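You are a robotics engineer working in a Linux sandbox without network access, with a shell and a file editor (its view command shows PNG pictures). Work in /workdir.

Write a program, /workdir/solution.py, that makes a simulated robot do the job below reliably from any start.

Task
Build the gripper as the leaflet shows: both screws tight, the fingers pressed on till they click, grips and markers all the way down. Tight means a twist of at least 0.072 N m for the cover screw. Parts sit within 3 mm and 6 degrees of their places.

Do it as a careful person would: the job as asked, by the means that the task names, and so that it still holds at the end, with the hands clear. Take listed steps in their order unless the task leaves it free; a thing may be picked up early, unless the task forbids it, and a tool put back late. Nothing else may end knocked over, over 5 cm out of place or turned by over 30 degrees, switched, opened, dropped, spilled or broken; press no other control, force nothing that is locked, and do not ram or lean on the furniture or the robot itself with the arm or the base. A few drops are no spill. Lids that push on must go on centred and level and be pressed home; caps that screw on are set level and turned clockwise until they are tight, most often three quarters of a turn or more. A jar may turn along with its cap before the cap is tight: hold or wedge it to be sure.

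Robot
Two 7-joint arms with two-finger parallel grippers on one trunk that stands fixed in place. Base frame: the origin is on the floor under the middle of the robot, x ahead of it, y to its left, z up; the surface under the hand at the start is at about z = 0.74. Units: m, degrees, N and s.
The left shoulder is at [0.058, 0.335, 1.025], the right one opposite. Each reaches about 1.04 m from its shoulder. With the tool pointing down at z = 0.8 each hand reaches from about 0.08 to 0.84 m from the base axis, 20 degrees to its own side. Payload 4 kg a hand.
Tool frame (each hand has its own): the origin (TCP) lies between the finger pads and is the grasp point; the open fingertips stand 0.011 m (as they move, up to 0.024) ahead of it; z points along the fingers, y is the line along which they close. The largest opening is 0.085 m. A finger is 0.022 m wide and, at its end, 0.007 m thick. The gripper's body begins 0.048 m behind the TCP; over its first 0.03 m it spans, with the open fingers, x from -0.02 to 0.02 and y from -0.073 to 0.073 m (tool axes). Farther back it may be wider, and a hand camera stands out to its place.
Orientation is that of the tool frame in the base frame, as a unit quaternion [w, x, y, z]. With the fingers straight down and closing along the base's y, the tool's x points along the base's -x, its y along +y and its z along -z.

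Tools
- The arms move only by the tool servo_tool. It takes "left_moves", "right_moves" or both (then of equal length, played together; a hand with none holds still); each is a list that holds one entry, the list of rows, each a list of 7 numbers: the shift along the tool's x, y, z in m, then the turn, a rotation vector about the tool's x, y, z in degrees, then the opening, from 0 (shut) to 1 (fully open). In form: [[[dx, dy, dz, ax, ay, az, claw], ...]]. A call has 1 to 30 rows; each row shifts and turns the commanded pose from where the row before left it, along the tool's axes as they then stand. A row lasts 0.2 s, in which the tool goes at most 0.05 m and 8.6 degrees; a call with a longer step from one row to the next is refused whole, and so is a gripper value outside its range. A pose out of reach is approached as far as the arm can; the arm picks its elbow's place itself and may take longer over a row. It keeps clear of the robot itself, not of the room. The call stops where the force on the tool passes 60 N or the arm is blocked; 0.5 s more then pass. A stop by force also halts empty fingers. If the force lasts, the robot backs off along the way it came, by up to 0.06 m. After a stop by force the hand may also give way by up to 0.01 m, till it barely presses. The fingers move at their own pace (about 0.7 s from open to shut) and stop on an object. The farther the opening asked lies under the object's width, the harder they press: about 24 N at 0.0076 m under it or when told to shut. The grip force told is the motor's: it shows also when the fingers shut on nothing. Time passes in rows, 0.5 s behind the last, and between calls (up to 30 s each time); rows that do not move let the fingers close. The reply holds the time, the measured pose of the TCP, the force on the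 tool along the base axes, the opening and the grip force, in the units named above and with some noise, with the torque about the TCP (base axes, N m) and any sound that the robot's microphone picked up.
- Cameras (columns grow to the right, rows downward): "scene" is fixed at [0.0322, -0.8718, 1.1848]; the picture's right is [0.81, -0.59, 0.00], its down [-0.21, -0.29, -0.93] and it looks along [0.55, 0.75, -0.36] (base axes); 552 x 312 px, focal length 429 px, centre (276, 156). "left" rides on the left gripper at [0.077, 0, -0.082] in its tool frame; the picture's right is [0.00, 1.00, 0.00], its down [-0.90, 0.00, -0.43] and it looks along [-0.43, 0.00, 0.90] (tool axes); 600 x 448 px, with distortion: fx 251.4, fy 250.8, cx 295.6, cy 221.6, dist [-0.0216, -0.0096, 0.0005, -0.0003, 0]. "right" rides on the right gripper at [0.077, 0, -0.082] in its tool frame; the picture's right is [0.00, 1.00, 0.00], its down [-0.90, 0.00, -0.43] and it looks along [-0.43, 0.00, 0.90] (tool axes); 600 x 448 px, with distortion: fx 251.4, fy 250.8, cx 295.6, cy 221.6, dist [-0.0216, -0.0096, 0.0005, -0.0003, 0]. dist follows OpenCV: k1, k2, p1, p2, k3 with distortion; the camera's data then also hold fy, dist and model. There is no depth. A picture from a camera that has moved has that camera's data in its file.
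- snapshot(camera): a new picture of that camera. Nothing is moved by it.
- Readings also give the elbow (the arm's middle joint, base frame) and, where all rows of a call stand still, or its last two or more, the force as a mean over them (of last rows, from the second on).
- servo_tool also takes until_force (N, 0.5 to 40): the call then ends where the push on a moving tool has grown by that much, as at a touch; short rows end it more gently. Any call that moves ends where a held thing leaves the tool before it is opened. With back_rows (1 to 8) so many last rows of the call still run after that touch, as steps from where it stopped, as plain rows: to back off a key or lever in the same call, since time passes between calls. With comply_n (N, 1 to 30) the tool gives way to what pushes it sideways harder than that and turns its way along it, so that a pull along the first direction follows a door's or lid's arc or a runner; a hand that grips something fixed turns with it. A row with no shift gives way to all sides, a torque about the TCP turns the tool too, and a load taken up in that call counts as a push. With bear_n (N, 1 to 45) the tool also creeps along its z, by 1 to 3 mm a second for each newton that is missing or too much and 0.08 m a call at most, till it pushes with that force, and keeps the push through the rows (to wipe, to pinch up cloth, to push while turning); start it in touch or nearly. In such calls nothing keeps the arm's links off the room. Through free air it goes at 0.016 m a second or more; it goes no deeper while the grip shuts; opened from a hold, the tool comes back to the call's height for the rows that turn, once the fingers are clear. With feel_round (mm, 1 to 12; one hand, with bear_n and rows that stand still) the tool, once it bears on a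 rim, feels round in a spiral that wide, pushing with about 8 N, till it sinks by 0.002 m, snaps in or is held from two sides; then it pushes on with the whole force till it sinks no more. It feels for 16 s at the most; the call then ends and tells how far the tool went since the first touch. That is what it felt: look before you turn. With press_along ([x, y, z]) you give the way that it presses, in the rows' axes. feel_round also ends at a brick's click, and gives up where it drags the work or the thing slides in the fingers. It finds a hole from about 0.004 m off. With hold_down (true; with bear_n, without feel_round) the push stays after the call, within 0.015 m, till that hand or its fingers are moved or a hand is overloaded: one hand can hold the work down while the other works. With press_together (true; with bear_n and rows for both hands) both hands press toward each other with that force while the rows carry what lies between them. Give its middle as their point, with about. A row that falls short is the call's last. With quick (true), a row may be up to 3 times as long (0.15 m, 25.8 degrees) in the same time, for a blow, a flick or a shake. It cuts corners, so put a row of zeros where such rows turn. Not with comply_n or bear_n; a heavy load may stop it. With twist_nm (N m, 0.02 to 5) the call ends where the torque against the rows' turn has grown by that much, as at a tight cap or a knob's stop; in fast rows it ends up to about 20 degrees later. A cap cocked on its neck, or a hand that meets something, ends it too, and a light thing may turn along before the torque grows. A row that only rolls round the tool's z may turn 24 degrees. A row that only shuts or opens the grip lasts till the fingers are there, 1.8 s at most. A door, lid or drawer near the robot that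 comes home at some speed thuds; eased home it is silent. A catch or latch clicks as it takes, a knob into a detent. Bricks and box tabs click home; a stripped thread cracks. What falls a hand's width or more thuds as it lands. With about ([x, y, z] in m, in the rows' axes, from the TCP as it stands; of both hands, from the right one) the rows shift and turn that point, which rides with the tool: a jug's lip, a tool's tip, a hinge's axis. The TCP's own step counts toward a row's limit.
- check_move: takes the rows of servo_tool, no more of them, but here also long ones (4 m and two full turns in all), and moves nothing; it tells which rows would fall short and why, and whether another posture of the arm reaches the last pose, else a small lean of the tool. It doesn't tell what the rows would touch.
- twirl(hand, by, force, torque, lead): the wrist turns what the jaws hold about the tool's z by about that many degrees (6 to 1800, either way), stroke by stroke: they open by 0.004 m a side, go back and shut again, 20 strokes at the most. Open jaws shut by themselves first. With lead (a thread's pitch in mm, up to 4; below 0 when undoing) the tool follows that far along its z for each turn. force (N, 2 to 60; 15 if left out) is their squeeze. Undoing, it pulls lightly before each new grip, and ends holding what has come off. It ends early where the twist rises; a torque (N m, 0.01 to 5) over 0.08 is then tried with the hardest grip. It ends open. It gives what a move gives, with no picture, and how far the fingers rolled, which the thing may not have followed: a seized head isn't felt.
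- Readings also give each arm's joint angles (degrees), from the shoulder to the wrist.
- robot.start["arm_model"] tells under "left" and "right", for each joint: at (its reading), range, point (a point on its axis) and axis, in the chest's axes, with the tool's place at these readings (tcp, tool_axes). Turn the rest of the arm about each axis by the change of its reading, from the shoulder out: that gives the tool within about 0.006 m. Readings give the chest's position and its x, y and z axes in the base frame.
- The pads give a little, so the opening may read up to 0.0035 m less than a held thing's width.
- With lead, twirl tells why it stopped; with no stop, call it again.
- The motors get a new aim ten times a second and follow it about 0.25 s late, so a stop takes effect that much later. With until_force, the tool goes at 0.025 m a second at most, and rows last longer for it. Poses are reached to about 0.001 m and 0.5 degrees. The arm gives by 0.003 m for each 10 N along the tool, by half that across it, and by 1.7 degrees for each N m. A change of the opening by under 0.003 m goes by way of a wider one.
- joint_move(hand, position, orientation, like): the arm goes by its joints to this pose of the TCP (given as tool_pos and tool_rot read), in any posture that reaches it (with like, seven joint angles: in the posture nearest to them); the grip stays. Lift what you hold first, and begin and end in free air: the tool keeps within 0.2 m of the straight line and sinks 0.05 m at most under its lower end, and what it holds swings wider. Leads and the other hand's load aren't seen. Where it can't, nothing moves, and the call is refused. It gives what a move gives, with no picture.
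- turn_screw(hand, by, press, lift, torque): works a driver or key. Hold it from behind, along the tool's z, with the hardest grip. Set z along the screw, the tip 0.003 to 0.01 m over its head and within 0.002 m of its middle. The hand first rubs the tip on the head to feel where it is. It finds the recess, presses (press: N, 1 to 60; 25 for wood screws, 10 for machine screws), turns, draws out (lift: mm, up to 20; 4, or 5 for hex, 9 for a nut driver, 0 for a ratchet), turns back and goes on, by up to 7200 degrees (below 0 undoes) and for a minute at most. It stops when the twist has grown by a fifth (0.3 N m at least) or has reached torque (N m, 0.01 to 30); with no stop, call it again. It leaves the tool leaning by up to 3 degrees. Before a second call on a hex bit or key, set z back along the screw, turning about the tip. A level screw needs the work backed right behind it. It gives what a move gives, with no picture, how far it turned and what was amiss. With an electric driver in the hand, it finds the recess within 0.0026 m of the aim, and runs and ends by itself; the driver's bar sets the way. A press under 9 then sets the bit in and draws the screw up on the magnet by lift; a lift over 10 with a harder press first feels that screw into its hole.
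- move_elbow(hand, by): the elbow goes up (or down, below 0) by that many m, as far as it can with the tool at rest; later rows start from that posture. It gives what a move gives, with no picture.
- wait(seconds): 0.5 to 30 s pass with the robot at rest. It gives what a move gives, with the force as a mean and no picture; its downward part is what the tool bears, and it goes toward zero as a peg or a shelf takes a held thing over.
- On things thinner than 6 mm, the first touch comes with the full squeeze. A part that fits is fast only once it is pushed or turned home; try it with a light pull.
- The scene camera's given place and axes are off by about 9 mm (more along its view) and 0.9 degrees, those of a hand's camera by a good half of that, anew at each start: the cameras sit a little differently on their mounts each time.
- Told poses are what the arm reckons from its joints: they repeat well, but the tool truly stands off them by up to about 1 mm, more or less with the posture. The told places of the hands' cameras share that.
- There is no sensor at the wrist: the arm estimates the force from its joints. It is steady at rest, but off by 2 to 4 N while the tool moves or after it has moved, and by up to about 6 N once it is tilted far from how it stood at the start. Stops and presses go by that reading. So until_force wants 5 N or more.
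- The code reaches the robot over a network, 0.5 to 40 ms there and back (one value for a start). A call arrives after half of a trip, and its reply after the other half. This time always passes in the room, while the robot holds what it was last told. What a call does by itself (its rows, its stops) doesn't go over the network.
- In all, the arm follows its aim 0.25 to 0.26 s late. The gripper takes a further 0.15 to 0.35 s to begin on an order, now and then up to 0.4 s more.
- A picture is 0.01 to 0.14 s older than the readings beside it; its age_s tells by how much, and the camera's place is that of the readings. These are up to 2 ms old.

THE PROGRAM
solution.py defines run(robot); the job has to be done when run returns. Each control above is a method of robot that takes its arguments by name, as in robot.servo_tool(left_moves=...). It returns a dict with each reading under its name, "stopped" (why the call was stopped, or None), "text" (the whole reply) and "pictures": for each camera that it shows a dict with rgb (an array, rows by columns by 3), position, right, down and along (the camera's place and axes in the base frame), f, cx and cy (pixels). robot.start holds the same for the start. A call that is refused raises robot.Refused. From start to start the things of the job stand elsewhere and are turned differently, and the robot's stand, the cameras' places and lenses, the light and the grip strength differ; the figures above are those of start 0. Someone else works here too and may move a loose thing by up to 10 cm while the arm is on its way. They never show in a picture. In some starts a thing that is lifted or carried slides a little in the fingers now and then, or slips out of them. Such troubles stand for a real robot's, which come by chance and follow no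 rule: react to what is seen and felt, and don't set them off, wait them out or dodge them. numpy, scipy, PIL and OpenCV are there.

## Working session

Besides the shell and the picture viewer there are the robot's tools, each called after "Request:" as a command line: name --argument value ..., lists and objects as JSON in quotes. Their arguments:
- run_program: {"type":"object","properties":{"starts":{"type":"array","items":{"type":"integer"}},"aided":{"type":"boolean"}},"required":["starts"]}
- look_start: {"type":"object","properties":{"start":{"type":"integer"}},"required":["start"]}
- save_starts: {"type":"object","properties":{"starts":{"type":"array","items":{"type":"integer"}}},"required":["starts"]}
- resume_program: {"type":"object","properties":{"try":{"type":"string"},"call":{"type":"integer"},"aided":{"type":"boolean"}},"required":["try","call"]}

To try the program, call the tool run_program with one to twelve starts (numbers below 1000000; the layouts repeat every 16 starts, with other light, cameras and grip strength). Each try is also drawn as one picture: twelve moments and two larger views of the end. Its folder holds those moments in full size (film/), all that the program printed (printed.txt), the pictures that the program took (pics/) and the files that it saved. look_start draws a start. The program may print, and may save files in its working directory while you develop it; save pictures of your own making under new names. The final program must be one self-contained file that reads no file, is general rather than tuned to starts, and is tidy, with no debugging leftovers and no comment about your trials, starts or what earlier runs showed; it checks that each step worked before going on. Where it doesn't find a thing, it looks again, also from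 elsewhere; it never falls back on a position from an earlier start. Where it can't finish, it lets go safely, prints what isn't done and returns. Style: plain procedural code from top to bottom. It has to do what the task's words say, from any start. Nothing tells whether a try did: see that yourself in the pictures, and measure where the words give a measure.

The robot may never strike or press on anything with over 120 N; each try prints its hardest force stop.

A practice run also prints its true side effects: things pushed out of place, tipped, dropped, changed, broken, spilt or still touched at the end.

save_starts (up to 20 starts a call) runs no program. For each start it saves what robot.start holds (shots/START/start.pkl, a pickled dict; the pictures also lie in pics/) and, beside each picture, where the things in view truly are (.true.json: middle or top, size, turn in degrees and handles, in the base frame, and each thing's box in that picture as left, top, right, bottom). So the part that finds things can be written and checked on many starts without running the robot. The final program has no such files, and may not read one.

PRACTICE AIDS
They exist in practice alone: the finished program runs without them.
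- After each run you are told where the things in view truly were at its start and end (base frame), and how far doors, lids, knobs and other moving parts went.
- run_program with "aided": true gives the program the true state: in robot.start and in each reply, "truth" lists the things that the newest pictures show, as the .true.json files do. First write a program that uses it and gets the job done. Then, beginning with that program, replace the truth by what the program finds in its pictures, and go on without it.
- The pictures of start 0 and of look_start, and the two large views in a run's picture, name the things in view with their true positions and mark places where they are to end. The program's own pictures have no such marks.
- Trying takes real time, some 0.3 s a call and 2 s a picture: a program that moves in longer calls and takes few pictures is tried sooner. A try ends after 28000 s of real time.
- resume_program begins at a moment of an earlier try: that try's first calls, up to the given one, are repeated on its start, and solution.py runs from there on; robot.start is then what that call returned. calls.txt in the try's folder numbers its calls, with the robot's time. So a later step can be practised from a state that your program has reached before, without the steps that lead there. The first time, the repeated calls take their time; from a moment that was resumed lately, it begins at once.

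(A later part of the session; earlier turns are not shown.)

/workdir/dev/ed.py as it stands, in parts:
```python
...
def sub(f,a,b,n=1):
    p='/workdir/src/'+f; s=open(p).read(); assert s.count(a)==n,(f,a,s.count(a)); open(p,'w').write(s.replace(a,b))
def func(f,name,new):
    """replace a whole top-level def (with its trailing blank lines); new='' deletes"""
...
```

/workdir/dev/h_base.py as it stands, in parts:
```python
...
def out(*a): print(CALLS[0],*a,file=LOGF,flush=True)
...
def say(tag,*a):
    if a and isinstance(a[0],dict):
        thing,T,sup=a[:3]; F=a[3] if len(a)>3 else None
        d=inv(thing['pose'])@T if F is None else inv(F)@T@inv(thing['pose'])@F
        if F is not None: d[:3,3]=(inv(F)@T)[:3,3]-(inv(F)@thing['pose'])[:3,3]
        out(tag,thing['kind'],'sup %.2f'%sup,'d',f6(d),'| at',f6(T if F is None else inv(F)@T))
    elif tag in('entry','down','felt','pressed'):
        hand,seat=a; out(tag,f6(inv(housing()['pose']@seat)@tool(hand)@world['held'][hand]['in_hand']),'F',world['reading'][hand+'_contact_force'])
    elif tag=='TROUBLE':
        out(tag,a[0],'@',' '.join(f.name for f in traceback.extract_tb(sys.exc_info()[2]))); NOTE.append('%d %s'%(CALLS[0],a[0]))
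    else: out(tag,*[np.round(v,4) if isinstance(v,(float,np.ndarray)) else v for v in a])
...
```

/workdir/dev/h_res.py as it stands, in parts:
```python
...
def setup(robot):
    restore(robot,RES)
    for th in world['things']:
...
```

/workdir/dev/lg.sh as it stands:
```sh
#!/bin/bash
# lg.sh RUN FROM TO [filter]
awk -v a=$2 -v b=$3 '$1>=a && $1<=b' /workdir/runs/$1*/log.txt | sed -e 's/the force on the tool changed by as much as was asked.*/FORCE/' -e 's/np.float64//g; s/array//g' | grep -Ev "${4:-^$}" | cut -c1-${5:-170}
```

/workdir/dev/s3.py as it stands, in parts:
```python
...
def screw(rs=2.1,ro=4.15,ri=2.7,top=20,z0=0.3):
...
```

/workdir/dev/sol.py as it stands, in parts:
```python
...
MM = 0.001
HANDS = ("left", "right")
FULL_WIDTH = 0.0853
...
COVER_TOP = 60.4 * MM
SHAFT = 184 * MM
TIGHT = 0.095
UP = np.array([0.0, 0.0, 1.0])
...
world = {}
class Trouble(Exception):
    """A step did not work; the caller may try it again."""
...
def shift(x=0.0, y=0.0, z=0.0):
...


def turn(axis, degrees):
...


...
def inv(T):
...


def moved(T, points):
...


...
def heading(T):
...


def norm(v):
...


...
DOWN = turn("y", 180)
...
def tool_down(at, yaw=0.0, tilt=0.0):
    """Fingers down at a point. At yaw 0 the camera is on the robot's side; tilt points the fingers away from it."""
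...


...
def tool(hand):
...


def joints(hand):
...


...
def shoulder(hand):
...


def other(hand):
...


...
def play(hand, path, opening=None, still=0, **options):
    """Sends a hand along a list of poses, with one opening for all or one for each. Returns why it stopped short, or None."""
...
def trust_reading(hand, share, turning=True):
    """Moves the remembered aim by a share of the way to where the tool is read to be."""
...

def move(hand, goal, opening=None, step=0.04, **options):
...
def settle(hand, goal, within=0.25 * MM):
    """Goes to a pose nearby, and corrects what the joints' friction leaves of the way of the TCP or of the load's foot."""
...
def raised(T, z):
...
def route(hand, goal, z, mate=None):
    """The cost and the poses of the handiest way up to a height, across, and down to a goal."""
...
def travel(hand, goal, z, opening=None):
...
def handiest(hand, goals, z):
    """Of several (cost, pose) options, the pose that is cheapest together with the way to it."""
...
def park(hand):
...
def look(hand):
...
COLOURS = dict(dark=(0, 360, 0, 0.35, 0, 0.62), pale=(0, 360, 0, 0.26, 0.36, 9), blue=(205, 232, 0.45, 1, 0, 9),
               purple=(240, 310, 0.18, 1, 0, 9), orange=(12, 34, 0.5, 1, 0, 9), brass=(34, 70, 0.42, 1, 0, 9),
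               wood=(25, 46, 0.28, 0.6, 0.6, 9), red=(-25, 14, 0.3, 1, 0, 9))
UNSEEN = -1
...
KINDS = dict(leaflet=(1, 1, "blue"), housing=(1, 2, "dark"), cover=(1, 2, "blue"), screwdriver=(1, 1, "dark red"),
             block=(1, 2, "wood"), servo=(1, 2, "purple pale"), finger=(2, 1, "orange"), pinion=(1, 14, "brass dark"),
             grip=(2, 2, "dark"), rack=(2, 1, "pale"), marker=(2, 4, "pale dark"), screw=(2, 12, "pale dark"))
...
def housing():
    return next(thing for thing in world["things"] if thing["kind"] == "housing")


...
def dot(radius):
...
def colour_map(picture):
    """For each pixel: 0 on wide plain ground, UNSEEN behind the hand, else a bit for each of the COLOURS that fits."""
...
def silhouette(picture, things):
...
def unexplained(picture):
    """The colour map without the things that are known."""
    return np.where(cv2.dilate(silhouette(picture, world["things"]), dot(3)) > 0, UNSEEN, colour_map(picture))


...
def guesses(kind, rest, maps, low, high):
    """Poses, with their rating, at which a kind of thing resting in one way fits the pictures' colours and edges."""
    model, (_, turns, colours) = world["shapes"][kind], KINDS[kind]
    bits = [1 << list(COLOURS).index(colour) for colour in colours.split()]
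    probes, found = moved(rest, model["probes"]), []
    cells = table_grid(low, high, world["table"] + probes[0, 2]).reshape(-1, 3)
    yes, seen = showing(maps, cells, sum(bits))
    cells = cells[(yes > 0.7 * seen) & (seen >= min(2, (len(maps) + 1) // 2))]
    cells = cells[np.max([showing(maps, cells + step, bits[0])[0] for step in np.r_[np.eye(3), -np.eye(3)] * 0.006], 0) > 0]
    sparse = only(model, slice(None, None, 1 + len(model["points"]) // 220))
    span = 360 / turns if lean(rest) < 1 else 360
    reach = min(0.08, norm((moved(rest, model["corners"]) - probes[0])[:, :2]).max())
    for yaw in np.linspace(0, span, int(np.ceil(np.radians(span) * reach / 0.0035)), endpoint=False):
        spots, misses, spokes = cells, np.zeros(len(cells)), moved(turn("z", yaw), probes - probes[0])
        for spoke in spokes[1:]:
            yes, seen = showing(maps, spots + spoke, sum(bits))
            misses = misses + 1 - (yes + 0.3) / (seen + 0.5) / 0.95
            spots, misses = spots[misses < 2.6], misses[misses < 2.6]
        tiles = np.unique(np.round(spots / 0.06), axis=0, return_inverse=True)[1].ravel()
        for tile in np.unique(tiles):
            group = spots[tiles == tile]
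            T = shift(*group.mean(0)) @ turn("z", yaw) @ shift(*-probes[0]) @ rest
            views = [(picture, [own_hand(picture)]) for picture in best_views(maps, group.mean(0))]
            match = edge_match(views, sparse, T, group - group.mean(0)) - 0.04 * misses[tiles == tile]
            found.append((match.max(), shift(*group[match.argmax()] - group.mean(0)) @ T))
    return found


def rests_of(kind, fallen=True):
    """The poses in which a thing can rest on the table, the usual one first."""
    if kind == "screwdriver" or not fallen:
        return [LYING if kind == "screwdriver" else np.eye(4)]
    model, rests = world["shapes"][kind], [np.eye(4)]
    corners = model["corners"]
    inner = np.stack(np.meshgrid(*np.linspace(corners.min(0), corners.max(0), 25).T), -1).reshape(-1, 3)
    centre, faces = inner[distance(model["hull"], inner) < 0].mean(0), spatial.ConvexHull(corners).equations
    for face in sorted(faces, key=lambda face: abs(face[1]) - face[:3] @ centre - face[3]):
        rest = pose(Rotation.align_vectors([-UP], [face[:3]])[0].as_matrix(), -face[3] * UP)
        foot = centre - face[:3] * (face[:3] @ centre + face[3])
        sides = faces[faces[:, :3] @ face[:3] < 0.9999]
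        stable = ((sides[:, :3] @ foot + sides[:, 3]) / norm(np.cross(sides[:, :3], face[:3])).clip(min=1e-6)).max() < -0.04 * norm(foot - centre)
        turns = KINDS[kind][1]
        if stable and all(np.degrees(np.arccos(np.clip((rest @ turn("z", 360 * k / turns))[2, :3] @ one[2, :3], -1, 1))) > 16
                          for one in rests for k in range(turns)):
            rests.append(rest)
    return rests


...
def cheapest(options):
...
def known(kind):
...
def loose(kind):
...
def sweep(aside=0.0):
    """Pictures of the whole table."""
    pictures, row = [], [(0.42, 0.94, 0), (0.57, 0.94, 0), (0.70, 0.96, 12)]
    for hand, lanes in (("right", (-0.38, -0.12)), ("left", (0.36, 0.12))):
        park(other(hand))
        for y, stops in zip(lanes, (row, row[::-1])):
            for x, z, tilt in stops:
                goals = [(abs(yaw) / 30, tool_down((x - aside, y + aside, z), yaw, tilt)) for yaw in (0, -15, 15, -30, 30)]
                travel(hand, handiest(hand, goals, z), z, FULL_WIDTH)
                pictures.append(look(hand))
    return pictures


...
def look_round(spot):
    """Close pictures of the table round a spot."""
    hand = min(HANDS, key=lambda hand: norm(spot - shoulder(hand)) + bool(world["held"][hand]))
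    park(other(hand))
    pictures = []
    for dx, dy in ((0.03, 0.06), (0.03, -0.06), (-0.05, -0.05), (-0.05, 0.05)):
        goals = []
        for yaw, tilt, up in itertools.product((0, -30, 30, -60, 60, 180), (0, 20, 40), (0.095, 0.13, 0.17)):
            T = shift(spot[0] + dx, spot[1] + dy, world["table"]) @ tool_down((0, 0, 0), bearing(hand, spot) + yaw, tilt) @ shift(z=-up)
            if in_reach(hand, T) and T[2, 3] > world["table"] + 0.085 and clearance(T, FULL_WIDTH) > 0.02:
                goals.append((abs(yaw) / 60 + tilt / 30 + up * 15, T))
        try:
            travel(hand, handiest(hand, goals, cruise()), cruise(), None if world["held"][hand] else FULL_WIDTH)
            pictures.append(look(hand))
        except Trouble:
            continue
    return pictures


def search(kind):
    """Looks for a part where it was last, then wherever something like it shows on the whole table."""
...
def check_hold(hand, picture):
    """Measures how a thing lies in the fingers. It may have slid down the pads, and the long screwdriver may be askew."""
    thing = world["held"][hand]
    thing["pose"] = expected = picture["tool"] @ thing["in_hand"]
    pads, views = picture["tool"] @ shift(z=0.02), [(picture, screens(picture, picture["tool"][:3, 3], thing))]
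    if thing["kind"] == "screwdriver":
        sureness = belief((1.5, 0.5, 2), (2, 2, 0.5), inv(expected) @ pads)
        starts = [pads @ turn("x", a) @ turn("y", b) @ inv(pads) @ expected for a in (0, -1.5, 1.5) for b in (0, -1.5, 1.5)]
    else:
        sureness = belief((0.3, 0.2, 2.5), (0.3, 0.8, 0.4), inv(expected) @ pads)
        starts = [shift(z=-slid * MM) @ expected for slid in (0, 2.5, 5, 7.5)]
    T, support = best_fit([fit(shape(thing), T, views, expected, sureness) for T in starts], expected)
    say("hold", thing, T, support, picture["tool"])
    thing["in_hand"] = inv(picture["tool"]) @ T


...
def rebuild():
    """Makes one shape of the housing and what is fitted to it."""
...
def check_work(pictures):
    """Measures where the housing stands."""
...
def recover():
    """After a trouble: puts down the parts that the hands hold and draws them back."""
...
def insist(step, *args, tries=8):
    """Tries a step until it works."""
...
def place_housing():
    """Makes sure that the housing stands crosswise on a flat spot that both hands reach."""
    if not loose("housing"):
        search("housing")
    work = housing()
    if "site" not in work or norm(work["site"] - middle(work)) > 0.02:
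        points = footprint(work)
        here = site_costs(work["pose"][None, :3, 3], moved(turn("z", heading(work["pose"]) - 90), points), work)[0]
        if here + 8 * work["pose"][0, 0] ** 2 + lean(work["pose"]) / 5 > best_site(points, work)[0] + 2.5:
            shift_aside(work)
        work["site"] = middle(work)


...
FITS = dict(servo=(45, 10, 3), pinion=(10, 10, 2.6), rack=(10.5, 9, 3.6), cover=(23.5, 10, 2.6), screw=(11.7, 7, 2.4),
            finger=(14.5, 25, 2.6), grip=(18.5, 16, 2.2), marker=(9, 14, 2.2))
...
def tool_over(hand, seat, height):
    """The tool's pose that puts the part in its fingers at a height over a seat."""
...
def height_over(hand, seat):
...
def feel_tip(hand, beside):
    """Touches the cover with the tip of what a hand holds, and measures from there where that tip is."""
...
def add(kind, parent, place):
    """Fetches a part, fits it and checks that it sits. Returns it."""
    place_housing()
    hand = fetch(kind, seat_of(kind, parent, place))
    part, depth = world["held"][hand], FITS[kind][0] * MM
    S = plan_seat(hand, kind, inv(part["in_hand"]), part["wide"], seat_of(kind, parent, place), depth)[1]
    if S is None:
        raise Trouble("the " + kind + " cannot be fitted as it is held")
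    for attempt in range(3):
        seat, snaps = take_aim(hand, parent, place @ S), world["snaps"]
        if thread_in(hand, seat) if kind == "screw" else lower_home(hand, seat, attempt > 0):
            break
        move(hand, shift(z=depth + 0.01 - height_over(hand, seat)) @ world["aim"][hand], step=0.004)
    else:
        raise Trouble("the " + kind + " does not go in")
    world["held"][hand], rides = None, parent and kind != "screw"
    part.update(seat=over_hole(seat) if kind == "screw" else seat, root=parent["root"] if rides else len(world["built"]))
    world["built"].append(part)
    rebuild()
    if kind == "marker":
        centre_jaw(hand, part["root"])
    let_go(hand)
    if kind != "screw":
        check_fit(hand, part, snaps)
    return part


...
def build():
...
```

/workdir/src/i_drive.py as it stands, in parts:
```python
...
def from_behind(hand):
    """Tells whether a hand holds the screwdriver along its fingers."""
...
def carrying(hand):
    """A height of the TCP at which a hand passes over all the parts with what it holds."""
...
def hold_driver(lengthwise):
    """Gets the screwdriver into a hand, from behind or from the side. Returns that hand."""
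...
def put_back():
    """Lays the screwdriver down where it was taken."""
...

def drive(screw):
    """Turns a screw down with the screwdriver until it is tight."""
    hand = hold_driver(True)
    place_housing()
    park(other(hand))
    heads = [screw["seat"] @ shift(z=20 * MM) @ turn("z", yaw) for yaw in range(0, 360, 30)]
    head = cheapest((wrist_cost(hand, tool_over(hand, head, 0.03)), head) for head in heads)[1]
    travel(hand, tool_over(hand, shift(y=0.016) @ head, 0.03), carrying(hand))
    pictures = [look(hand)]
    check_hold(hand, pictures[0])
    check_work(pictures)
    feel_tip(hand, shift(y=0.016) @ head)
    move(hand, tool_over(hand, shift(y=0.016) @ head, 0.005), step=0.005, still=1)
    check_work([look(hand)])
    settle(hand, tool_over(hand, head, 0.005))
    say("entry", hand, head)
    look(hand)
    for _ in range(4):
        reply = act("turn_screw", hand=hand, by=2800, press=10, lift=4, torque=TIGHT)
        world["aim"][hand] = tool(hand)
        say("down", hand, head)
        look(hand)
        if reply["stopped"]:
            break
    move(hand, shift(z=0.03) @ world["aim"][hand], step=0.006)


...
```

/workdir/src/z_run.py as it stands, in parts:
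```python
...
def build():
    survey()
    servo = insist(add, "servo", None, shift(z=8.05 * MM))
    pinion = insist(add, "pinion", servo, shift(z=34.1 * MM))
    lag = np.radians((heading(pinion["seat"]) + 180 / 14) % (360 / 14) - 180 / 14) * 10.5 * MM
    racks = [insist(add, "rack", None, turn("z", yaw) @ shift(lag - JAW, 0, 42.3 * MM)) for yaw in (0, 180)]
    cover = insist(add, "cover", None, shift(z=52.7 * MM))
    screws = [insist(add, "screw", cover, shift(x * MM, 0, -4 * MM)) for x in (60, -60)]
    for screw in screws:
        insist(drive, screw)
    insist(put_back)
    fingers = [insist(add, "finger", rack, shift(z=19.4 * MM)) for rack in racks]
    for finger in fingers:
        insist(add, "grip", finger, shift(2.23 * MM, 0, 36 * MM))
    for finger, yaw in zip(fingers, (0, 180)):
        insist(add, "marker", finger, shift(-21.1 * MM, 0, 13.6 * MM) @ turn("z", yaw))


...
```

```bash
cd /workdir/dev && cat > /tmp/e1.py <<'E'
from ed import *
s=open('/workdir/src/i_drive.py').read()
s=s[:s.index('def drive(screw):')]+'''def tip_at(hand, spot):
    """The tool's pose, straight down and turned as it is, that puts the screwdriver's tip at a spot on the housing."""
    tip = world["held"][hand]["in_hand"][:3, 3]
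    return tool_down(moved(housing()["pose"], spot), heading(world["aim"][hand] @ DOWN)) @ shift(*-tip)


def twist_on(hand):
    return world["reading"][hand + "_ft_torque"][2]


def roll(hand, degrees, lift=0.0, pause=0, **options):
    """Lifts the screwdriver, pauses for some rows, and rolls it round its tip: clockwise for degrees over 0."""
    start, rows = world["aim"][hand] @ shift(z=-lift), int(np.ceil(abs(degrees) / 23))
    path = [start] * pause + [start @ turn("z", degrees * (k + 1) / rows) for k in range(rows)]
    play(hand, path, still=2, about=world["held"][hand]["in_hand"][:3, 3].tolist(), **options)
    world["aim"][hand] = tool(hand)
    say("roll", hand, degrees)


def aim_driver(screw):
    """Brings the screwdriver over a screw's head, and measures both. Returns the hand and the pose of the head's top."""
    hand = hold_driver(True)
    place_housing()
    park(other(hand))
    heads = [screw["seat"] @ shift(z=20 * MM) @ turn("z", yaw) for yaw in range(0, 360, 30)]
    head = cheapest((route(hand, tool_over(hand, head, 0.03), carrying(hand), tool(other(hand)))[0], head) for head in heads)[1]
    beside = shift(y=0.016) @ head
    travel(hand, tool_over(hand, beside, 0.03), carrying(hand))
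    pictures = [look(hand)]
    check_hold(hand, pictures[0])
    check_work(pictures)
    feel_tip(hand, beside)
    move(hand, tip_at(hand, beside[:3, 3] + 0.005 * UP), step=0.005, still=1)
    check_work([look(hand)])
    move(hand, tip_at(hand, head[:3, 3] + 0.004 * UP), still=1)
    return hand, head


def stroke(hand, far, slack):
    """Presses the tip in and turns it through the wrist's range, gingerly near the seat. Tells whether the screw resists."""
    end, pause = min(joints(hand)[6] + 230, 150), 3
    if far:
        roll(hand, 270, pause=pause, bear_n=PRESS, twist_nm=TIGHT)
        pause = 0
    while twist_on(hand) > slack + TIGHT or joints(hand)[6] < end:
        if twist_on(hand) > slack + TIGHT:
            roll(hand, 14, pause=pause, bear_n=PRESS)
            if twist_on(hand) > slack + TIGHT:
                return True
        wrist = joints(hand)[6]
        roll(hand, 22.5, pause=pause, bear_n=PRESS)
        pause, end = 0, end if joints(hand)[6] > wrist + 3 else -np.inf
    return False


def drive(screw):
    """Turns a screw down with the screwdriver until its head is on the cover and it is tight."""
    hand, head = aim_driver(screw)
    top, heights, slack, resists = head[2, 3] + 0.002, [], [], False
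    while not resists:
        if len(heights) > 16 or len(heights) > 3 and heights[-1] > heights[-4] - 0.5 * MM:
            raise Trouble("the screwdriver does not turn the screw")
        lift = top - heights[-1] + PRESS * 0.0005 if heights else 0.0
        roll(hand, -90 * round((joints(hand)[6] + 115) / 82), lift, pause=2)
        k, stuck = len(heights), len(heights) > 1 and heights[-1] > heights[-2] - 0.15 * MM
        settle(hand, tip_at(hand, (head[0, 3] + stuck * MM * np.cos(2.5 * k), head[1, 3] + stuck * MM * np.sin(2.5 * k), top)), 0.7 * MM)
        slack.append(twist_on(hand))
        resists = stroke(hand, not heights or heights[-1] > COVER_TOP + 2.3 * MM, np.median(slack))
        heights.append(height_over(hand, np.eye(4)))
    say("tight", heights[-1] - COVER_TOP, twist_on(hand) - np.median(slack))
    experiment(hand)
    roll(hand, -5)
    move(hand, shift(z=0.03) @ world["aim"][hand], step=0.005, still=1)
    if heights[-1] > COVER_TOP + 2.3 * MM:
        raise Trouble("the screw binds before its head is down")
    screw.update(seat=shift(*head[:2, 3], COVER_TOP - 15.7 * MM), tight=True)
    rebuild()
'''
open('/workdir/src/i_drive.py','w').write(s)
sub('a_geom','TIGHT = 0.095','PRESS = 8\nTIGHT = 0.2  # a twist that stands clear of the noise in the torque readings')
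sub('e_find','''    return next(thing for thing in world["things"] if thing["kind"] == "housing")''','''    if not loose("housing"):
        raise Trouble("the housing has been moved")
    return loose("housing")[0]''')
sub('e_find','''    return np.where(cv2.dilate(silhouette(picture, world["things"]), dot(3)) > 0, UNSEEN, colour_map(picture))''',
'''    load = [dict(picture["load"], pose=picture["tool"] @ picture["load"]["in_hand"])] if picture["load"] else []
    return np.where(cv2.dilate(silhouette(picture, world["things"] + load), dot(3)) > 0, UNSEEN, colour_map(picture))''')
sub('e_find','''    model, (_, turns, colours) = world["shapes"][kind], KINDS[kind]
    bits = [1 << list(COLOURS).index(colour) for colour in colours.split()]
''','''    model, turns, on_top = world["shapes"][kind], KINDS[kind][1], world["built"] * (kind == "housing")
    tints = [[1 << list(COLOURS).index(colour) for colour in KINDS[one][2].split()] for one in [kind] + [part["kind"] for part in on_top]]
    bits, main = set(sum(tints, [])), sum({tint[0] for tint in tints})
''')
sub('e_find','cells + step, bits[0])','cells + step, main)')
sub('e_find','''    for yaw in np.linspace(0, span, int(np.ceil(np.radians(span) * reach / 0.0035)), endpoint=False):
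''','''    first = heading(world["last_seen"][kind]) - span / 2 if on_top else 0
    for yaw in first + np.linspace(0, span, int(np.ceil(np.radians(span) * reach / 0.0035)), endpoint=False):
''')
sub('e_find','''    if kind == "screwdriver" or not fallen:''','''    if kind == "screwdriver" or not fallen or kind == "housing" and world["built"]:''')
sub('g_look','''    pictures, row = [], [(0.42, 0.94, 0), (0.57, 0.94, 0), (0.70, 0.96, 12)]
''','''    pictures, row = [], [(0.42, 0.94, 0), (0.57, 0.94, 0), (0.70, 0.96, 12)]
    if any(from_behind(hand) for hand in HANDS):
        put_back()
''')
sub('g_look','''                travel(hand, handiest(hand, goals, z), z, FULL_WIDTH)''','''                travel(hand, handiest(hand, goals, z), z, None if world["held"][hand] else FULL_WIDTH)''')
sub('g_look','''key=lambda hand: norm(spot - shoulder(hand)) + bool(world["held"][hand]))''','''key=lambda hand: norm(spot - shoulder(hand)) + bool(world["held"][hand]) + from_behind(hand))''')
sub('h_work','''    thing = world["held"][hand]
    spot, centre =''','''    thing = world["held"][hand]
    if not known("housing"):
        search("housing")
    spot, centre =''')
sub('h_work','for attempt in range(3):\n        seat, snaps','for attempt in range(5 if kind == "screw" else 3):\n        seat, snaps')
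sub('z_run','insist(drive, screw)','insist(drive, screw, tries=5)')
func('z_run','run','''def undone():
    fitted = [part["kind"] for part in world["built"]]
    jobs = ["fit a " + kind for kind in FITS for _ in range(KINDS[kind][0] - fitted.count(kind))]
    jobs += ["tighten a screw"] * (2 - sum("tight" in part for part in world["built"]))
    return jobs + ["put the screwdriver back"] * ("borrowed" in world)


def stand_clear():
    put_back()
    for hand in HANDS:
        park(hand)


def run(robot):
    setup(robot)
    for stage, tries in ((build, 1), (stand_clear, 3)):
        try:
            insist(stage, tries=tries)
        except Trouble as trouble:
            print("Stopped, as", trouble)
            recover()
    print("Not done: " + ", ".join(undone()) if undone() else "The gripper is built.")
''')
E
cat ed.py; python /tmp/e1.py; cat h_res.py; cat ../build.py; tail -32 ../src/z_run.py
```

```text
import re
def sub(f,a,b,n=1):
    p='/workdir/src/'+f; s=open(p).read(); assert s.count(a)==n,(f,a,s.count(a)); open(p,'w').write(s.replace(a,b))
def func(f,name,new):
    """replace a whole top-level def (with its trailing blank lines); new='' deletes"""
    p='/workdir/src/'+f; s=open(p).read()
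    m=re.search(r'^def %s\(.*?(?=^\S|\Z)'%name,s,re.S|re.M) 
    i=s.index('def %s('%name); assert i==0 or s[i-1]=='\n'
    j=s.index('\n',i)+1
    m=re.search(r'^\S',s[j:],re.M); k=j+m.start() if m else len(s)
    body=new.strip('\n')
    open(p,'w').write(s[:i]+(body+('\n\n\n' if m else '\n') if body else '')+s[k:])
RES=open('/workdir/dev/res.txt').read().strip()
def setup(robot):
    restore(robot,RES)
    for th in world['things']:
        if th['kind']=='screwdriver' and lean(th['rest'])<1: th.update(pose=th['pose']@turn('z',180)@shift(-.108)@LYING,rest=LYING)
def survey(): pass
import sys,glob
src=''.join(open(f).read().rstrip('\n')+'\n\n' for f in sorted(glob.glob('/workdir/src/*.py'))).rstrip('\n')+'\n'
open('/workdir/dev/sol.py','w').write(src)
for f in sys.argv[1:]: src+='\n\n'+open(f'/workdir/dev/{f}.py').read()
open('/workdir/solution.py','w').write(src)
print(len(src.split('\n')),'lines')
# ---------------------------------------------------------------- the job

def build():
    survey()
    servo = insist(add, "servo", None, shift(z=8.05 * MM))
    pinion = insist(add, "pinion", servo, shift(z=34.1 * MM))
    lag = np.radians((heading(pinion["seat"]) + 180 / 14) % (360 / 14) - 180 / 14) * 10.5 * MM
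    racks = [insist(add, "rack", None, turn("z", yaw) @ shift(lag - JAW, 0, 42.3 * MM)) for yaw in (0, 180)]
    cover = insist(add, "cover", None, shift(z=52.7 * MM))
    screws = [insist(add, "screw", cover, shift(x * MM, 0, -4 * MM)) for x in (60, -60)]
    for screw in screws:
        insist(drive, screw)
    insist(put_back)
    fingers = [insist(add, "finger", rack, shift(z=19.4 * MM)) for rack in racks]
    for finger in fingers:
        insist(add, "grip", finger, shift(2.23 * MM, 0, 36 * MM))
    for finger, yaw in zip(fingers, (0, 180)):
        insist(add, "marker", finger, shift(-21.1 * MM, 0, 13.6 * MM) @ turn("z", yaw))


def run(robot):
    setup(robot)
    try:
        build()
    except Trouble as trouble:
        print("Not finished:", trouble)
        recover()
    for hand in HANDS:
        park(hand)Traceback (most recent call last):
  File "/tmp/e1.py", line 1, in <module>
    from ed import *
ModuleNotFoundError: No module named 'ed'
```

```bash
cd /workdir/dev && python - <<'E'
import re
s=open('/tmp/e1.py').read()
s=re.sub(r"(sub|func)\('([a-z]_[a-z]+)'",r"\1('\2.py'",s)
a=s.index("def roll(hand, degrees"); b=s.index("def aim_driver")
s=s[:a]+'''def roll(hand, degrees, first=(), **options):
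    """Rolls the screwdriver round its tip, clockwise for degrees over 0, after some first steps."""
    path, rows = [world["aim"][hand]], int(np.ceil(abs(degrees) / 23))
    for step in [*first] + [turn("z", degrees / rows)] * rows:
        path.append(path[-1] @ step)
    play(hand, path[1:], still=2, about=world["held"][hand]["in_hand"][:3, 3].tolist(), **options)
    world["aim"][hand] = tool(hand)
    say("roll", hand, degrees)


def draw_out(hand, lift):
    """Eases the twist, lifts the tip out of the recess, and rolls the wrist back by whole quarter turns."""
    roll(hand, 4 - 90 * round((joints(hand)[6] + 125) / 82), [turn("z", -4), shift(z=-lift), np.eye(4)])


'''+s[b:]
a=s.index("def stroke(hand"); b=s.index("def drive(screw):\n    \"\"\"Turns")
s=s[:a]+'''def stroke(hand, far, slack):
    """Presses the tip in and turns it through the wrist's range, in short steps near the seat. Tells whether the screw resists."""
    end = joints(hand)[6] + 225
    roll(hand, 270 if far else 22.5, [np.eye(4)] * 3, bear_n=PRESS, twist_nm=TIGHT)
    for _ in range(16):
        resists = twist_on(hand) > slack + TIGHT
        if not resists and joints(hand)[6] > end:
            break
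        roll(hand, 14 if resists else 22.5, bear_n=PRESS)
        if resists and twist_on(hand) > slack + TIGHT:
            return True
    return False


'''+s[b:]
s=s.replace('''        lift = top - heights[-1] + PRESS * 0.0005 if heights else 0.0
        roll(hand, -90 * round((joints(hand)[6] + 115) / 82), lift, pause=2)
''','''        draw_out(hand, top - heights[-1] + PRESS * 0.0005 if heights else 0.0)
''')
a=s.index("def stand_clear"); 
s=s[:a]+'''def stand_clear():
    put_back()
    for hand in HANDS:
        park(hand)


def run(robot):
    setup(robot)
    try:
        build()
    except Trouble as trouble:
        print("Stopped:", trouble)
        recover()
    try:
        insist(stand_clear, tries=3)
    except Trouble as trouble:
        print("Stopped:", trouble)
    print("Not done: " + ", ".join(undone()) if undone() else "The gripper is built.")
\'\'\')
'''
open('/tmp/e1.py','w').write(s)
E
PYTHONPATH=. python /tmp/e1.py && python - <<'E'
s=open('/workdir/dev/h_base.py').read()
s=s.replace("""    elif tag=='TROUBLE':""","""    elif tag=='roll':
        hand=a[0]; r=world['reading']; tip=moved(inv(housing()['pose'])@tool(hand),world['held'][hand]['in_hand'][:3,3]); tr=TRUTH.get('now') or []
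        out('roll %.0f'%a[1],'t %.0f'%r['t'],'q7 %.0f'%joints(hand)[6],'tip',(tip*1e3).round(2),'F',r[hand+'_contact_force'],'Tz',r[hand+'_ft_torque'][2],[(t['foot_top_z'][1],t['yaw']) for t in tr if t['name'] in('cover screw','gripper housing')])
    elif tag=='TROUBLE':""")
s+='''
def experiment(hand): pass
'''
open('/workdir/dev/h_base.py','w').write(s)
E
cat > h_x1.py <<'E'
def experiment(hand):
    if world.get('second'):
        yaw=lambda:[t['yaw'] for t in TRUTH['now'] if t['name']=='gripper housing'][0]
        y0=yaw(); roll(hand,-4,[shift(z=-.0025)])
        for _ in range(8):
            if abs(yaw()-y0)>3 or joints(hand)[6]>165: break
            roll(hand,10,bear_n=3)
    world['second']=True
def put_back(): raise KeyboardInterrupt
def recover():
    if len(NOTE)>1: raise KeyboardInterrupt
    for hand in HANDS: move(hand, raised(world["aim"][hand], carrying(hand)), step=0.01)
def search(kind): raise KeyboardInterrupt
_run2=run
def run(robot):
    try: _run2(robot)
    except KeyboardInterrupt: print('stopped',NOTE)
E
cd .. && python build.py h_base h_res h_x1 && python -m pyflakes dev/sol.py | head; sed -n '/^def tip_at/,$p' src/i_drive.py | head -5; cat dev/fake.py | head -70
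```

```text
1992 lines
def tip_at(hand, spot):
    """The tool's pose, straight down and turned as it is, that puts the screwdriver's tip at a spot on the housing."""
    tip = world["held"][hand]["in_hand"][:3, 3]
    return tool_down(moved(housing()["pose"], spot), heading(world["aim"][hand] @ DOWN)) @ shift(*-tip)

from dbg import *
import traceback
class Kin:
    class Refused(Exception): pass
    def __init__(s,st): s.start=st; s.r=dict(st); s.r['text']=''; s.r['stopped']=None; s.t=0; s.wide=0; s.T={}
    def put(s,h,T):
        q=Rotation.from_matrix(T[:3,:3]).as_quat(); s.r[h+'_tool_rot']=[q[3],*q[:3]]; s.r[h+'_tool_pos']=T[:3,3]
    def servo_tool(s,**kw):
        h='left' if 'left_moves' in kw else 'right'; rows=kw[h+'_moves'][0]; T=tool(h); path=[]; assert 1<=len(rows)<=30
        for r in rows:
            assert norm(np.array(r[:3]))<=.05 and (norm(np.array(r[3:6]))<=8.6 or (norm(np.array(r[:5]))<1e-6 and abs(r[5])<=24)),r
            T=T@twist(np.array(r[:6])*np.repeat([1,np.pi/180],3)); path.append(T)
        q,aw=follow(h,joints(h),path)
        if aw==np.inf: print('   fake: awkward inf',h,q.round())
        s.r[h+'_joint angles']=q; s.put(h,T); s.t+=.2*len(rows)+.5
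        s.r[h+'_gripper_width']=max(rows[-1][6]*FULL_WIDTH,s.wide if rows[-1][6]==0 and not world['held'][h] else world['held'][h]['wide'] if world['held'][h] else 0)
        s.r['text']='heard: snap' if 'until_force' in kw else ''; s.r['t']=s.t
        return dict(s.r)
    def move_elbow(s,hand,by):
        q=joints(hand); T0=tool(hand)
        for _ in range(200):
            T,axes,points=forward(hand,q); J=np.r_[np.cross(axes,T[:3,3]-points).T,axes.T]; n=np.linalg.svd(J)[2][-1]
            z=lambda q:forward(hand,q)[2][3,2]
            n=n*np.sign(z(q+n)-z(q-n)); q2=follow(hand,q+2*n,[T0])[0]
            if z(q2)<=z(q)+1e-5 or (np.abs(q2)>world['arm'][hand]['range'][:,1]-2).any(): break
            q=q2
        s.r[hand+'_joint angles']=q; s.t+=1.5; return dict(s.r,text='')
    def turn_screw(s,**kw): OUT.append('q%s'%joints(kw['hand']).round()[[2,3,6]]); return dict(s.r,text='torque asked for',stopped='the torque asked for')
def say(tag,*a):
    if tag=='TROUBLE': a=(a[0],' '.join(f.name for f in traceback.extract_tb(sys.exc_info()[2]))[7:]); assert sum(o[:2]=='T:' for o in OUT)<2
    if tag in('plan','TROUBLE','brace','recover') and not(tag=='plan' and a[1]<3 and not a[2][2]): OUT.append(tag[0]+':'+(' '.join([a[0][:4],'%.1f'%a[1],a[2][0][0]+('%d'%a[2][2] if a[2][2] else '') if a[2] else '-']) if tag=='plan' else str(a)))
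    if tag=='meet': OUT.append('meet %.1f %s'%(a[0],np.array(a[1])))
    if tag=='set_down': OUT.append('SET %s %s'%(a[0]['kind'],np.round(a[1][:2,3],2)))
sol.say=say
_shut=sol.shut_on
def shut_on(hand,wide,opening): world['robot'].wide=wide; return _shut(hand,wide,opening)
sol.shut_on=shut_on
_grasp=sol.grasp
def grasp(thing,hand,G,wide,opening):
    world['robot'].wide=wide
    if lean(thing['pose']@G,DOWN)>8: OUT.append('tilt%d'%lean(thing['pose']@G,DOWN))
    _grasp(thing,hand,G,wide,opening)
sol.grasp=grasp; sol.look=lambda h:None; sol.own_hand=lambda p:None; sol.fit=lambda s,T,*a:(T,1)
for n in 'confirm check_hold check_work check_train centre_jaw survey feel_tip'.split(): setattr(sol,n,lambda *a:None)
sol.measure=lambda th,*a:(th['pose'],1); sol.fit_fitted=lambda p,pi,e,*a:(e,1); sol.present=lambda *a:1
def thread_in(h,seat): settle(h,tool_over(h,seat,0)); return True
sol.thread_in=thread_in
if __name__=='__main__':
  for s in map(int,sys.argv[1:]):
    OUT=[]; d=pickle.load(open(glob.glob(f'/workdir/runs/0[01][90]_start{s}/survey.pkl')[0],'rb')); k=Kin(d['start']); setup(k); del d
    world['things']=pickle.load(open(f'found{s}.pkl','rb')); world['flat']=pickle.load(open(f'site{s}.pkl','rb'))[0]; t0=time.time(); world.pop('borrowed',0)
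    for th in world['things']:
        if th['kind']=='screwdriver': th.update(pose=th['pose']@turn('z',180)@shift(-.108)@LYING,rest=LYING)
    try: build()
    except Exception as e: OUT.append('FAILED '+repr(e)+' '.join(f.name for f in traceback.extract_tb(e.__traceback__)))
    print(s,'%.0fs sim %.0f'%(time.time()-t0,k.t),'|'.join(OUT),flush=True)
python3.13: No module named pyflakes
```

Request:
resume_program --try "042_start6" --call 417 --aided true

```text
start 6: the program ran to its end; ended at 664 s after 42 calls; force stops 0; side effects: gr driver is still touched; picture: runs/046_start6/film.png
truly, at the start (base frame, m): gripper housing middle [0.586, -0.069, 0.766], turned -175.0 degrees; servo middle [0.617, 0.064, 0.762], turned -55.0 degrees; pinion middle [0.717, -0.276, 0.745], turned 20.0 degrees; jaw rack middle [0.565, -0.181, 0.757], turned 2.0 degrees; jaw rack middle [0.425, -0.255, 0.756], turned -169.0 degrees; slotted cover middle [0.363, 0.082, 0.742], turned -151.0 degrees; finger grip middle [0.364, -0.015, 0.75], turned -33.0 degrees; finger marker middle [0.526, -0.239, 0.749], turned -144.0 degrees; finger grip middle [0.511, -0.138, 0.752], turned -25.0 degrees; finger marker middle [0.671, -0.181, 0.749], turned 44.0 degrees; cover screw middle [0.602, -0.367, 0.75], turned -3.0 degrees; gripper finger middle [0.427, -0.102, 0.765], turned 157.0 degrees; gripper finger middle [0.722, -0.149, 0.767], turned -14.0 degrees; cross screwdriver middle [0.668, -0.429, 0.755], turned -167.0 degrees
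truly, at the end (base frame, m): gripper housing middle [0.509, -0.004, 0.766], turned -89.0 degrees; servo middle [0.509, -0.004, 0.77], turned -89.0 degrees; jaw rack middle [0.503, 0.003, 0.799], turned -89.0 degrees; jaw rack middle [0.516, -0.012, 0.799], turned 91.0 degrees; slotted cover middle [0.509, -0.004, 0.797], turned -89.0 degrees; finger grip middle [0.364, -0.015, 0.75], turned -33.0 degrees; finger marker middle [0.526, -0.239, 0.749], turned -144.0 degrees; finger grip middle [0.511, -0.138, 0.752], turned -25.0 degrees; finger marker middle [0.671, -0.181, 0.749], turned 44.0 degrees; cover screw middle [0.508, 0.056, 0.799], turned -2.0 degrees; cover screw middle [0.51, -0.064, 0.799], turned 20.0 degrees; gripper finger middle [0.427, -0.102, 0.765], turned 157.0 degrees; gripper finger middle [0.722, -0.149, 0.767], turned -14.0 degrees; cross screwdriver middle [0.513, 0.057, 0.915], turned -98.0 degrees; rover battery middle [0.509, -0.63, 0.753], turned -90.0 degrees; rover deck middle [0.649, -0.605, 0.748], turned -90.0 degrees
stopped ['447 the robot refused a call: row 4 steps farther than a row can; nothing moved', '457 the robot refused a call: row 4 steps farther than a row can; nothing moved']
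```

```bash
cd /workdir; dev/lg.sh 046 430 900 'xxxx' 150 | head -150
```

```text
430 meet 1.0404 [(1.4), (4.9), (1.0), (4.6), (1.9), inf, (1.5), inf]
432 hold screwdriver sup 0.40 d -1.84 0.53 8.06 0.08 -2.48 0.24 | at 135.95 0.53 28.31 0.25 -95.43 0.12
434 offered screwdriver sup 0.24 d 3.35 -1.37 0.33 -0.22 -0.89 0.13 | at 420.13 -251.83 964.43 -64.42 64.27 72.21
436 width 0.03 0.031 40.6
441 hold screwdriver sup 0.52 d -2.15 5.47 -0.72 -1.91 -0.97 -0.00 | at -1.80 5.47 182.42 126.75 -126.75 3.10
441 confirm housing sup 0.69 d -0.03 -3.85 -0.17 -0.16 0.23 0.05 | at 512.50 -2.78 739.53 -0.23 -0.01 90.87
441 work housing sup 0.69 d 0.08 0.05 0.01 0.13 -0.13 -0.03 | at 512.45 -2.71 739.53 -0.02 -0.01 90.84
443    > stopped in row 9 (left hand): FORCE
443 down 0.80 0.16 2.17 0.09 -0.27 0.08 F [-0.1, 0.7, -0.6]
444 tip screwdriver sup 0.58 d -1.29 0.49 -0.06 -0.36 -0.47 0.03 | at -3.13 6.03 184.54 126.82 -126.77 4.01
446 confirm housing sup 0.67 d -0.35 0.77 -0.09 0.20 0.30 0.08 | at 511.69 -3.07 739.44 -0.10 0.38 90.92
446 work housing sup 0.65 d 0.17 -0.05 -0.08 -0.18 -0.29 0.01 | at 511.73 -2.90 739.36 -0.01 0.01 90.93
447 TROUBLE the robot refused a call: row 4 steps farther than a row can; nothing moved @ insist drive draw_out roll play act
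451 hold screwdriver sup 0.56 d -0.66 -0.36 -0.54 0.12 -0.32 0.06 | at -3.79 5.68 184.00 127.10 -126.92 4.25
451 confirm housing sup 0.67 d 0.90 -0.12 0.56 -0.01 -0.36 -0.09 | at 511.84 -2.00 739.92 0.27 -0.28 90.83
451 work housing sup 0.69 d -0.19 0.02 -0.29 -0.00 0.34 0.03 | at 511.82 -2.19 739.62 0.00 -0.01 90.87
453    > stopped in row 10 (left hand): FORCE
453 down -0.12 -1.02 0.46 -0.16 0.11 -0.26 F [0.6, -0.6, 0.6]
454 tip screwdriver sup 0.55 d 0.08 -0.19 0.01 0.03 0.05 0.03 | at -3.72 5.51 184.47 127.12 -126.88 4.15
456 confirm housing sup 0.70 d -0.26 0.01 -0.07 0.07 -0.26 -0.04 | at 511.81 -2.45 739.56 0.26 -0.16 90.83
456 work housing sup 0.68 d -0.13 0.02 -0.21 -0.06 0.27 0.03 | at 511.80 -2.58 739.35 -0.01 0.01 90.85
457 TROUBLE the robot refused a call: row 4 steps farther than a row can; nothing moved @ insist drive draw_out roll play act
```

```bash
cd /workdir && dev/lg.sh 045 430 446 'xxxx' 150; echo; dev/lg.sh 044 430 447 'xxxx' 150; dev/lg.sh 044 545 557 'xxxx' 150; cd dev; cat ih.py; python ih.py screwdriver '04[56]_start6' | head -20
```

```text
430 hold screwdriver sup 0.48 d -0.22 0.69 2.49 1.74 -0.97 0.31 | at 137.70 0.69 22.53 1.60 -93.73 -1.18
432 offered screwdriver sup 0.20 d 5.64 -1.62 1.62 -0.24 -1.57 -0.02 | at 420.05 -251.10 967.13 -66.05 63.84 70.45
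434 width 0.03 0.031 40.1
439 hold screwdriver sup 0.54 d 0.59 2.66 -0.41 -0.93 0.15 0.03 | at 0.62 2.66 183.24 126.81 -126.74 0.95
439 confirm housing sup 0.70 d 0.55 -2.48 0.41 -0.12 0.61 0.04 | at 511.12 -2.22 740.10 -0.50 0.32 90.86
439 work housing sup 0.69 d 0.13 0.04 -0.27 0.10 -0.51 0.09 | at 511.08 -2.09 739.83 -0.02 0.01 90.94
441    > stopped in row 9 (left hand): FORCE
441 down -0.70 -0.02 1.93 -0.01 0.03 0.16 F [-0.7, 1.0, 0.6]
442 tip screwdriver sup 0.60 d -0.52 -0.07 0.01 -0.24 -0.45 0.04 | at 0.10 2.62 185.17 126.96 -126.80 1.71
444 confirm housing sup 0.72 d -0.27 -0.79 -0.16 -0.65 0.93 0.01 | at 511.87 -2.35 739.67 -1.26 0.22 90.95
444 work housing sup 0.68 d 0.31 0.50 -0.21 0.63 -0.93 0.04 | at 511.37 -2.05 739.45 -0.03 -0.01 90.99
446 X back t 654 q7 -120.9 tip [-0.68  0.54  3.27] lean 0.0 F [0.1, 0.9, -1.8] T [-0.06, -0.18, 0.0] screw [(0.809, -2.0)] H [([0.509, -0.004], -89.0)

430 meet 1.0404 [(1.4), (4.9), (1.0), (4.6), (1.9), inf, (1.5), inf]
432 hold screwdriver sup 0.44 d -1.58 0.74 7.19 0.19 -2.28 0.31 | at 136.90 0.74 28.27 0.40 -95.39 0.08
434 offered screwdriver sup 0.19 d 1.36 -1.33 1.81 -0.07 -0.31 0.14 | at 419.97 -251.51 967.09 -64.92 64.74 72.06
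436 width 0.0296 0.031 40.4
441 hold screwdriver sup 0.37 d 2.07 1.16 -0.83 -0.40 0.55 -0.00 | at 1.05 1.16 182.70 126.88 -126.88 -0.00
441 confirm housing sup 0.73 d 2.20 -0.84 0.49 -0.32 0.07 -0.12 | at 509.45 -0.59 740.19 -0.22 -0.26 90.70
441 work housing sup 0.73 d -0.01 0.13 -0.25 0.26 0.02 0.02 | at 509.32 -0.60 739.94 -0.04 -0.03 90.72
443    > stopped in row 9 (left hand): FORCE
443 down -1.02 -0.14 2.48 -0.10 0.31 0.22 F [0.0, 0.1, 0.8]
444 tip screwdriver sup 0.31 d -1.22 -0.14 -0.00 -0.16 0.07 0.00 | at -0.15 1.04 185.17 126.76 -126.76 0.09
446 confirm housing sup 0.72 d 0.11 0.46 0.20 -0.04 0.21 -0.17 | at 508.86 -0.50 740.14 -0.23 0.11 90.54
446 work housing sup 0.70 d 0.04 0.03 -0.31 0.06 -0.21 -0.00 | at 508.83 -0.47 739.82 -0.02 -0.00 90.54
548 ========= drive  t 869.1 cpu 8 MB 261
550 hold screwdriver sup 0.48 d 3.13 0.19 -1.57 -0.07 0.77 0.04 | at 2.99 1.23 183.60 126.39 -126.29 -0.68
550 confirm housing sup 0.81 d -1.39 -0.57 0.16 -0.93 -0.11 0.63 | at 509.42 -1.85 739.98 -0.66 -0.83 91.17
550 work housing sup 0.77 d 0.10 0.31 -0.54 0.83 0.09 0.05 | at 509.12 -1.76 739.44 -0.09 -0.10 91.22
552    > stopped in row 10 (left hand): FORCE
552 down -0.38 -0.71 1.58 -0.13 -0.02 0.24 F [1.2, 0.4, 1.6]
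553 tip screwdriver sup 0.44 d -0.49 0.03 0.01 -0.06 -0.13 0.00 | at 2.53 1.28 185.19 126.42 -126.32 -0.47
555 confirm housing sup 0.78 d -0.10 -0.58 0.22 -0.85 -0.05 -0.02 | at 509.70 -1.85 739.66 -0.72 -0.81 91.20
555 work housing sup 0.77 d 0.01 0.30 -0.15 0.84 0.05 0.12 | at 509.40 -1.84 739.50 -0.11 -0.10 91.32
# true pose of the held thing's centre in the tool frame
from dbg import *
for run in sys.argv[2:]:
  last=0
  for f in sorted(glob.glob('/workdir/runs/%s/p/*.pkl'%run)):
    p=pickle.load(open(f,'rb')); h=p['state']['held'].get(p['hand'])
    if h and h[0]==sys.argv[1] and p['truth']:
        c=[t for t in p['truth'] if NAMES.get(t['name'])==h[0]]
        if not c: continue
        t=min(c,key=lambda t:norm(np.array(t['centre'])-p['tool'][:3,3]))
        x=moved(inv(p['tool']),t['centre'])*1e3
        if norm(x)<60: print(run,f[-8:-4],'true centre',x.round(1),'tilt',t['tilt'],'belief before',(moved(h[1],[0,0,.01])*1e3).round(1),'lean %.0f'%lean(p['tool']@h[1]),'w %.1f'%(p['opening']*1e3),'tool lean %.0f'%lean(p['tool'],DOWN))
```

```bash
cd /workdir/dev && python - <<'E'
from ed import *
func('i_drive.py','tip_at','''def tip_at(hand, spot):
    """The tool's pose that stands the screwdriver, turned as it is, on a spot of the housing."""
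    yaw = heading(inv(housing()["pose"]) @ world["aim"][hand] @ world["held"][hand]["in_hand"])
    return tool_over(hand, shift(*spot) @ turn("z", yaw), 0.0)
''')
func('i_drive.py','roll','''def roll(hand, degrees, first=(), **options):
    """Turns the screwdriver round its shaft, clockwise for degrees over 0, after some first steps in its own axes."""
    grip, rows = world["held"][hand]["in_hand"], int(np.ceil(abs(degrees) / 8.5))
    steps = itertools.accumulate([*first] + [turn("z", -degrees / max(rows, 1))] * rows, np.matmul)
    play(hand, [world["aim"][hand] @ grip @ step @ inv(grip) for step in steps], still=2, **options)
    say("roll", hand, degrees)
''')
func('i_drive.py','draw_out','''def draw_out(hand, lift):
    """Eases the twist, lifts the tip out of the recess, and turns the wrist back by whole quarter turns."""
    roll(hand, 4 - 90 * round((joints(hand)[6] + 125) / 82), [turn("z", 4), shift(z=lift), np.eye(4)])
    trust_reading(hand, 0.0)
''')
func('i_drive.py','aim_driver','''def aim_driver(screw):
    """Brings the screwdriver over a screw's head, and measures both. Returns the hand and the top of the head."""
    hand = hold_driver(True)
    place_housing()
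    park(other(hand))
    head = screw["seat"][:3, 3] + 20 * MM * UP
    spots = [shift(*head) @ shift(y=0.016) @ turn("z", yaw) for yaw in range(0, 360, 30)]
    beside = cheapest((route(hand, tool_over(hand, spot, 0.03), carrying(hand), tool(other(hand)))[0], spot) for spot in spots)[1]
    travel(hand, tool_over(hand, beside, 0.03), carrying(hand))
    pictures = [look(hand)]
    check_hold(hand, pictures[0])
    check_work(pictures)
    feel_tip(hand, beside)
    move(hand, tip_at(hand, beside[:3, 3] + 0.005 * UP), step=0.005, still=1)
    # So far from the camera, its own error counts. It changes sides with a half turn, and is the same for the tip.
    seen = []
    for degrees in (0, -180 * np.sign(joints(hand)[6] + 0.01)):
        roll(hand, degrees)
        check_work([look(hand)])
        seen.append(moved(housing()["pose"], head))
    error = (seen[1] - seen[0]) * [0.5, 0.5, 0]
    say("error", error * 1e3)
    housing()["pose"] = shift(*-error) @ housing()["pose"]
    world["held"][hand]["in_hand"] = shift(*-error @ tool(hand)[:3, :3]) @ world["held"][hand]["in_hand"]
    move(hand, tip_at(hand, head + 0.004 * UP), still=1)
    return hand, head
''')
sub('i_drive.py','top, heights, slack, resists = head[2, 3] + 0.002','top, heights, slack, resists = head[2] + 0.002')
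sub('i_drive.py','(head[0, 3] + stuck * MM * np.cos(2.5 * k), head[1, 3] + stuck * MM * np.sin(2.5 * k), top)','(*head[:2] + stuck * MM * np.array([np.cos(2.5 * k), np.sin(2.5 * k)]), top)')
sub('i_drive.py','shift(*head[:2, 3], COVER_TOP - 15.7 * MM)','shift(*head[:2], COVER_TOP - 15.7 * MM)')
sub('i_drive.py','    roll(hand, 270 if far else 22.5, [np.eye(4)] * 3, bear_n=PRESS, twist_nm=TIGHT)','    roll(hand, 270 if far else 25, [np.eye(4)] * 3, bear_n=PRESS, twist_nm=TIGHT)')
sub('i_drive.py','14 if resists else 22.5','14 if resists else 25')
E
sed -i 's/roll(hand,-4,\[shift(z=-.0025)\])/roll(hand,-4,[shift(z=.0025)])/' h_x1.py; cd .. && python build.py h_base h_res h_x1; python - <<'E'
import sys; sys.path.insert(0,'/workdir/dev')
from sol import *
class R:
    class Refused(Exception): pass
    def servo_tool(s,**kw):
        rows=np.array(kw['left_moves'][0]); print(rows.shape, rows[0].round(4), rows[min(3,len(rows)-1)].round(4)); return world['reading']
import sol; sol.say=lambda*a:None
world.update(robot=R(),snaps=0,aim={'left':DOWN},claw={'left':0.},held={'left':dict(in_hand=shift(-.003,.006,.185)@turn('x',178),wide=.03,kind='screwdriver')},reading={'left_tool_rot':[0,0,1,0],'left_tool_pos':[0,0,0],'text':'','stopped':None,'left_gripper_width':.03,'left_joint angles':[0]*7})
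roll('left',0); roll('left',270,[np.eye(4)]*3); draw_out('left',.01)
E
```

```text
2000 lines
(2, 7) [0. 0. 0. 0. 0. 0. 0.] [0. 0. 0. 0. 0. 0. 0.]
(30, 7) [-0.  0. -0.  0.  0. -0.  0.] [-1.0000e-04  4.0000e-04 -0.0000e+00  0.0000e+00  2.9450e-01  8.4324e+00
  0.0000e+00]
(7, 7) [-1.0000e-04  4.0000e-04 -0.0000e+00 -0.0000e+00  2.9450e-01  8.4324e+00
  0.0000e+00] [-1.0000e-04  4.0000e-04 -0.0000e+00 -0.0000e+00  2.9450e-01  8.4324e+00
  0.0000e+00]
(26, 7) [ 0.0000e+00 -2.0000e-04  0.0000e+00  0.0000e+00 -1.3960e-01 -3.9976e+00
  0.0000e+00] [ 0.0000e+00 -4.0000e-04  0.0000e+00 -0.0000e+00 -2.9250e-01 -8.3758e+00
  0.0000e+00]
```

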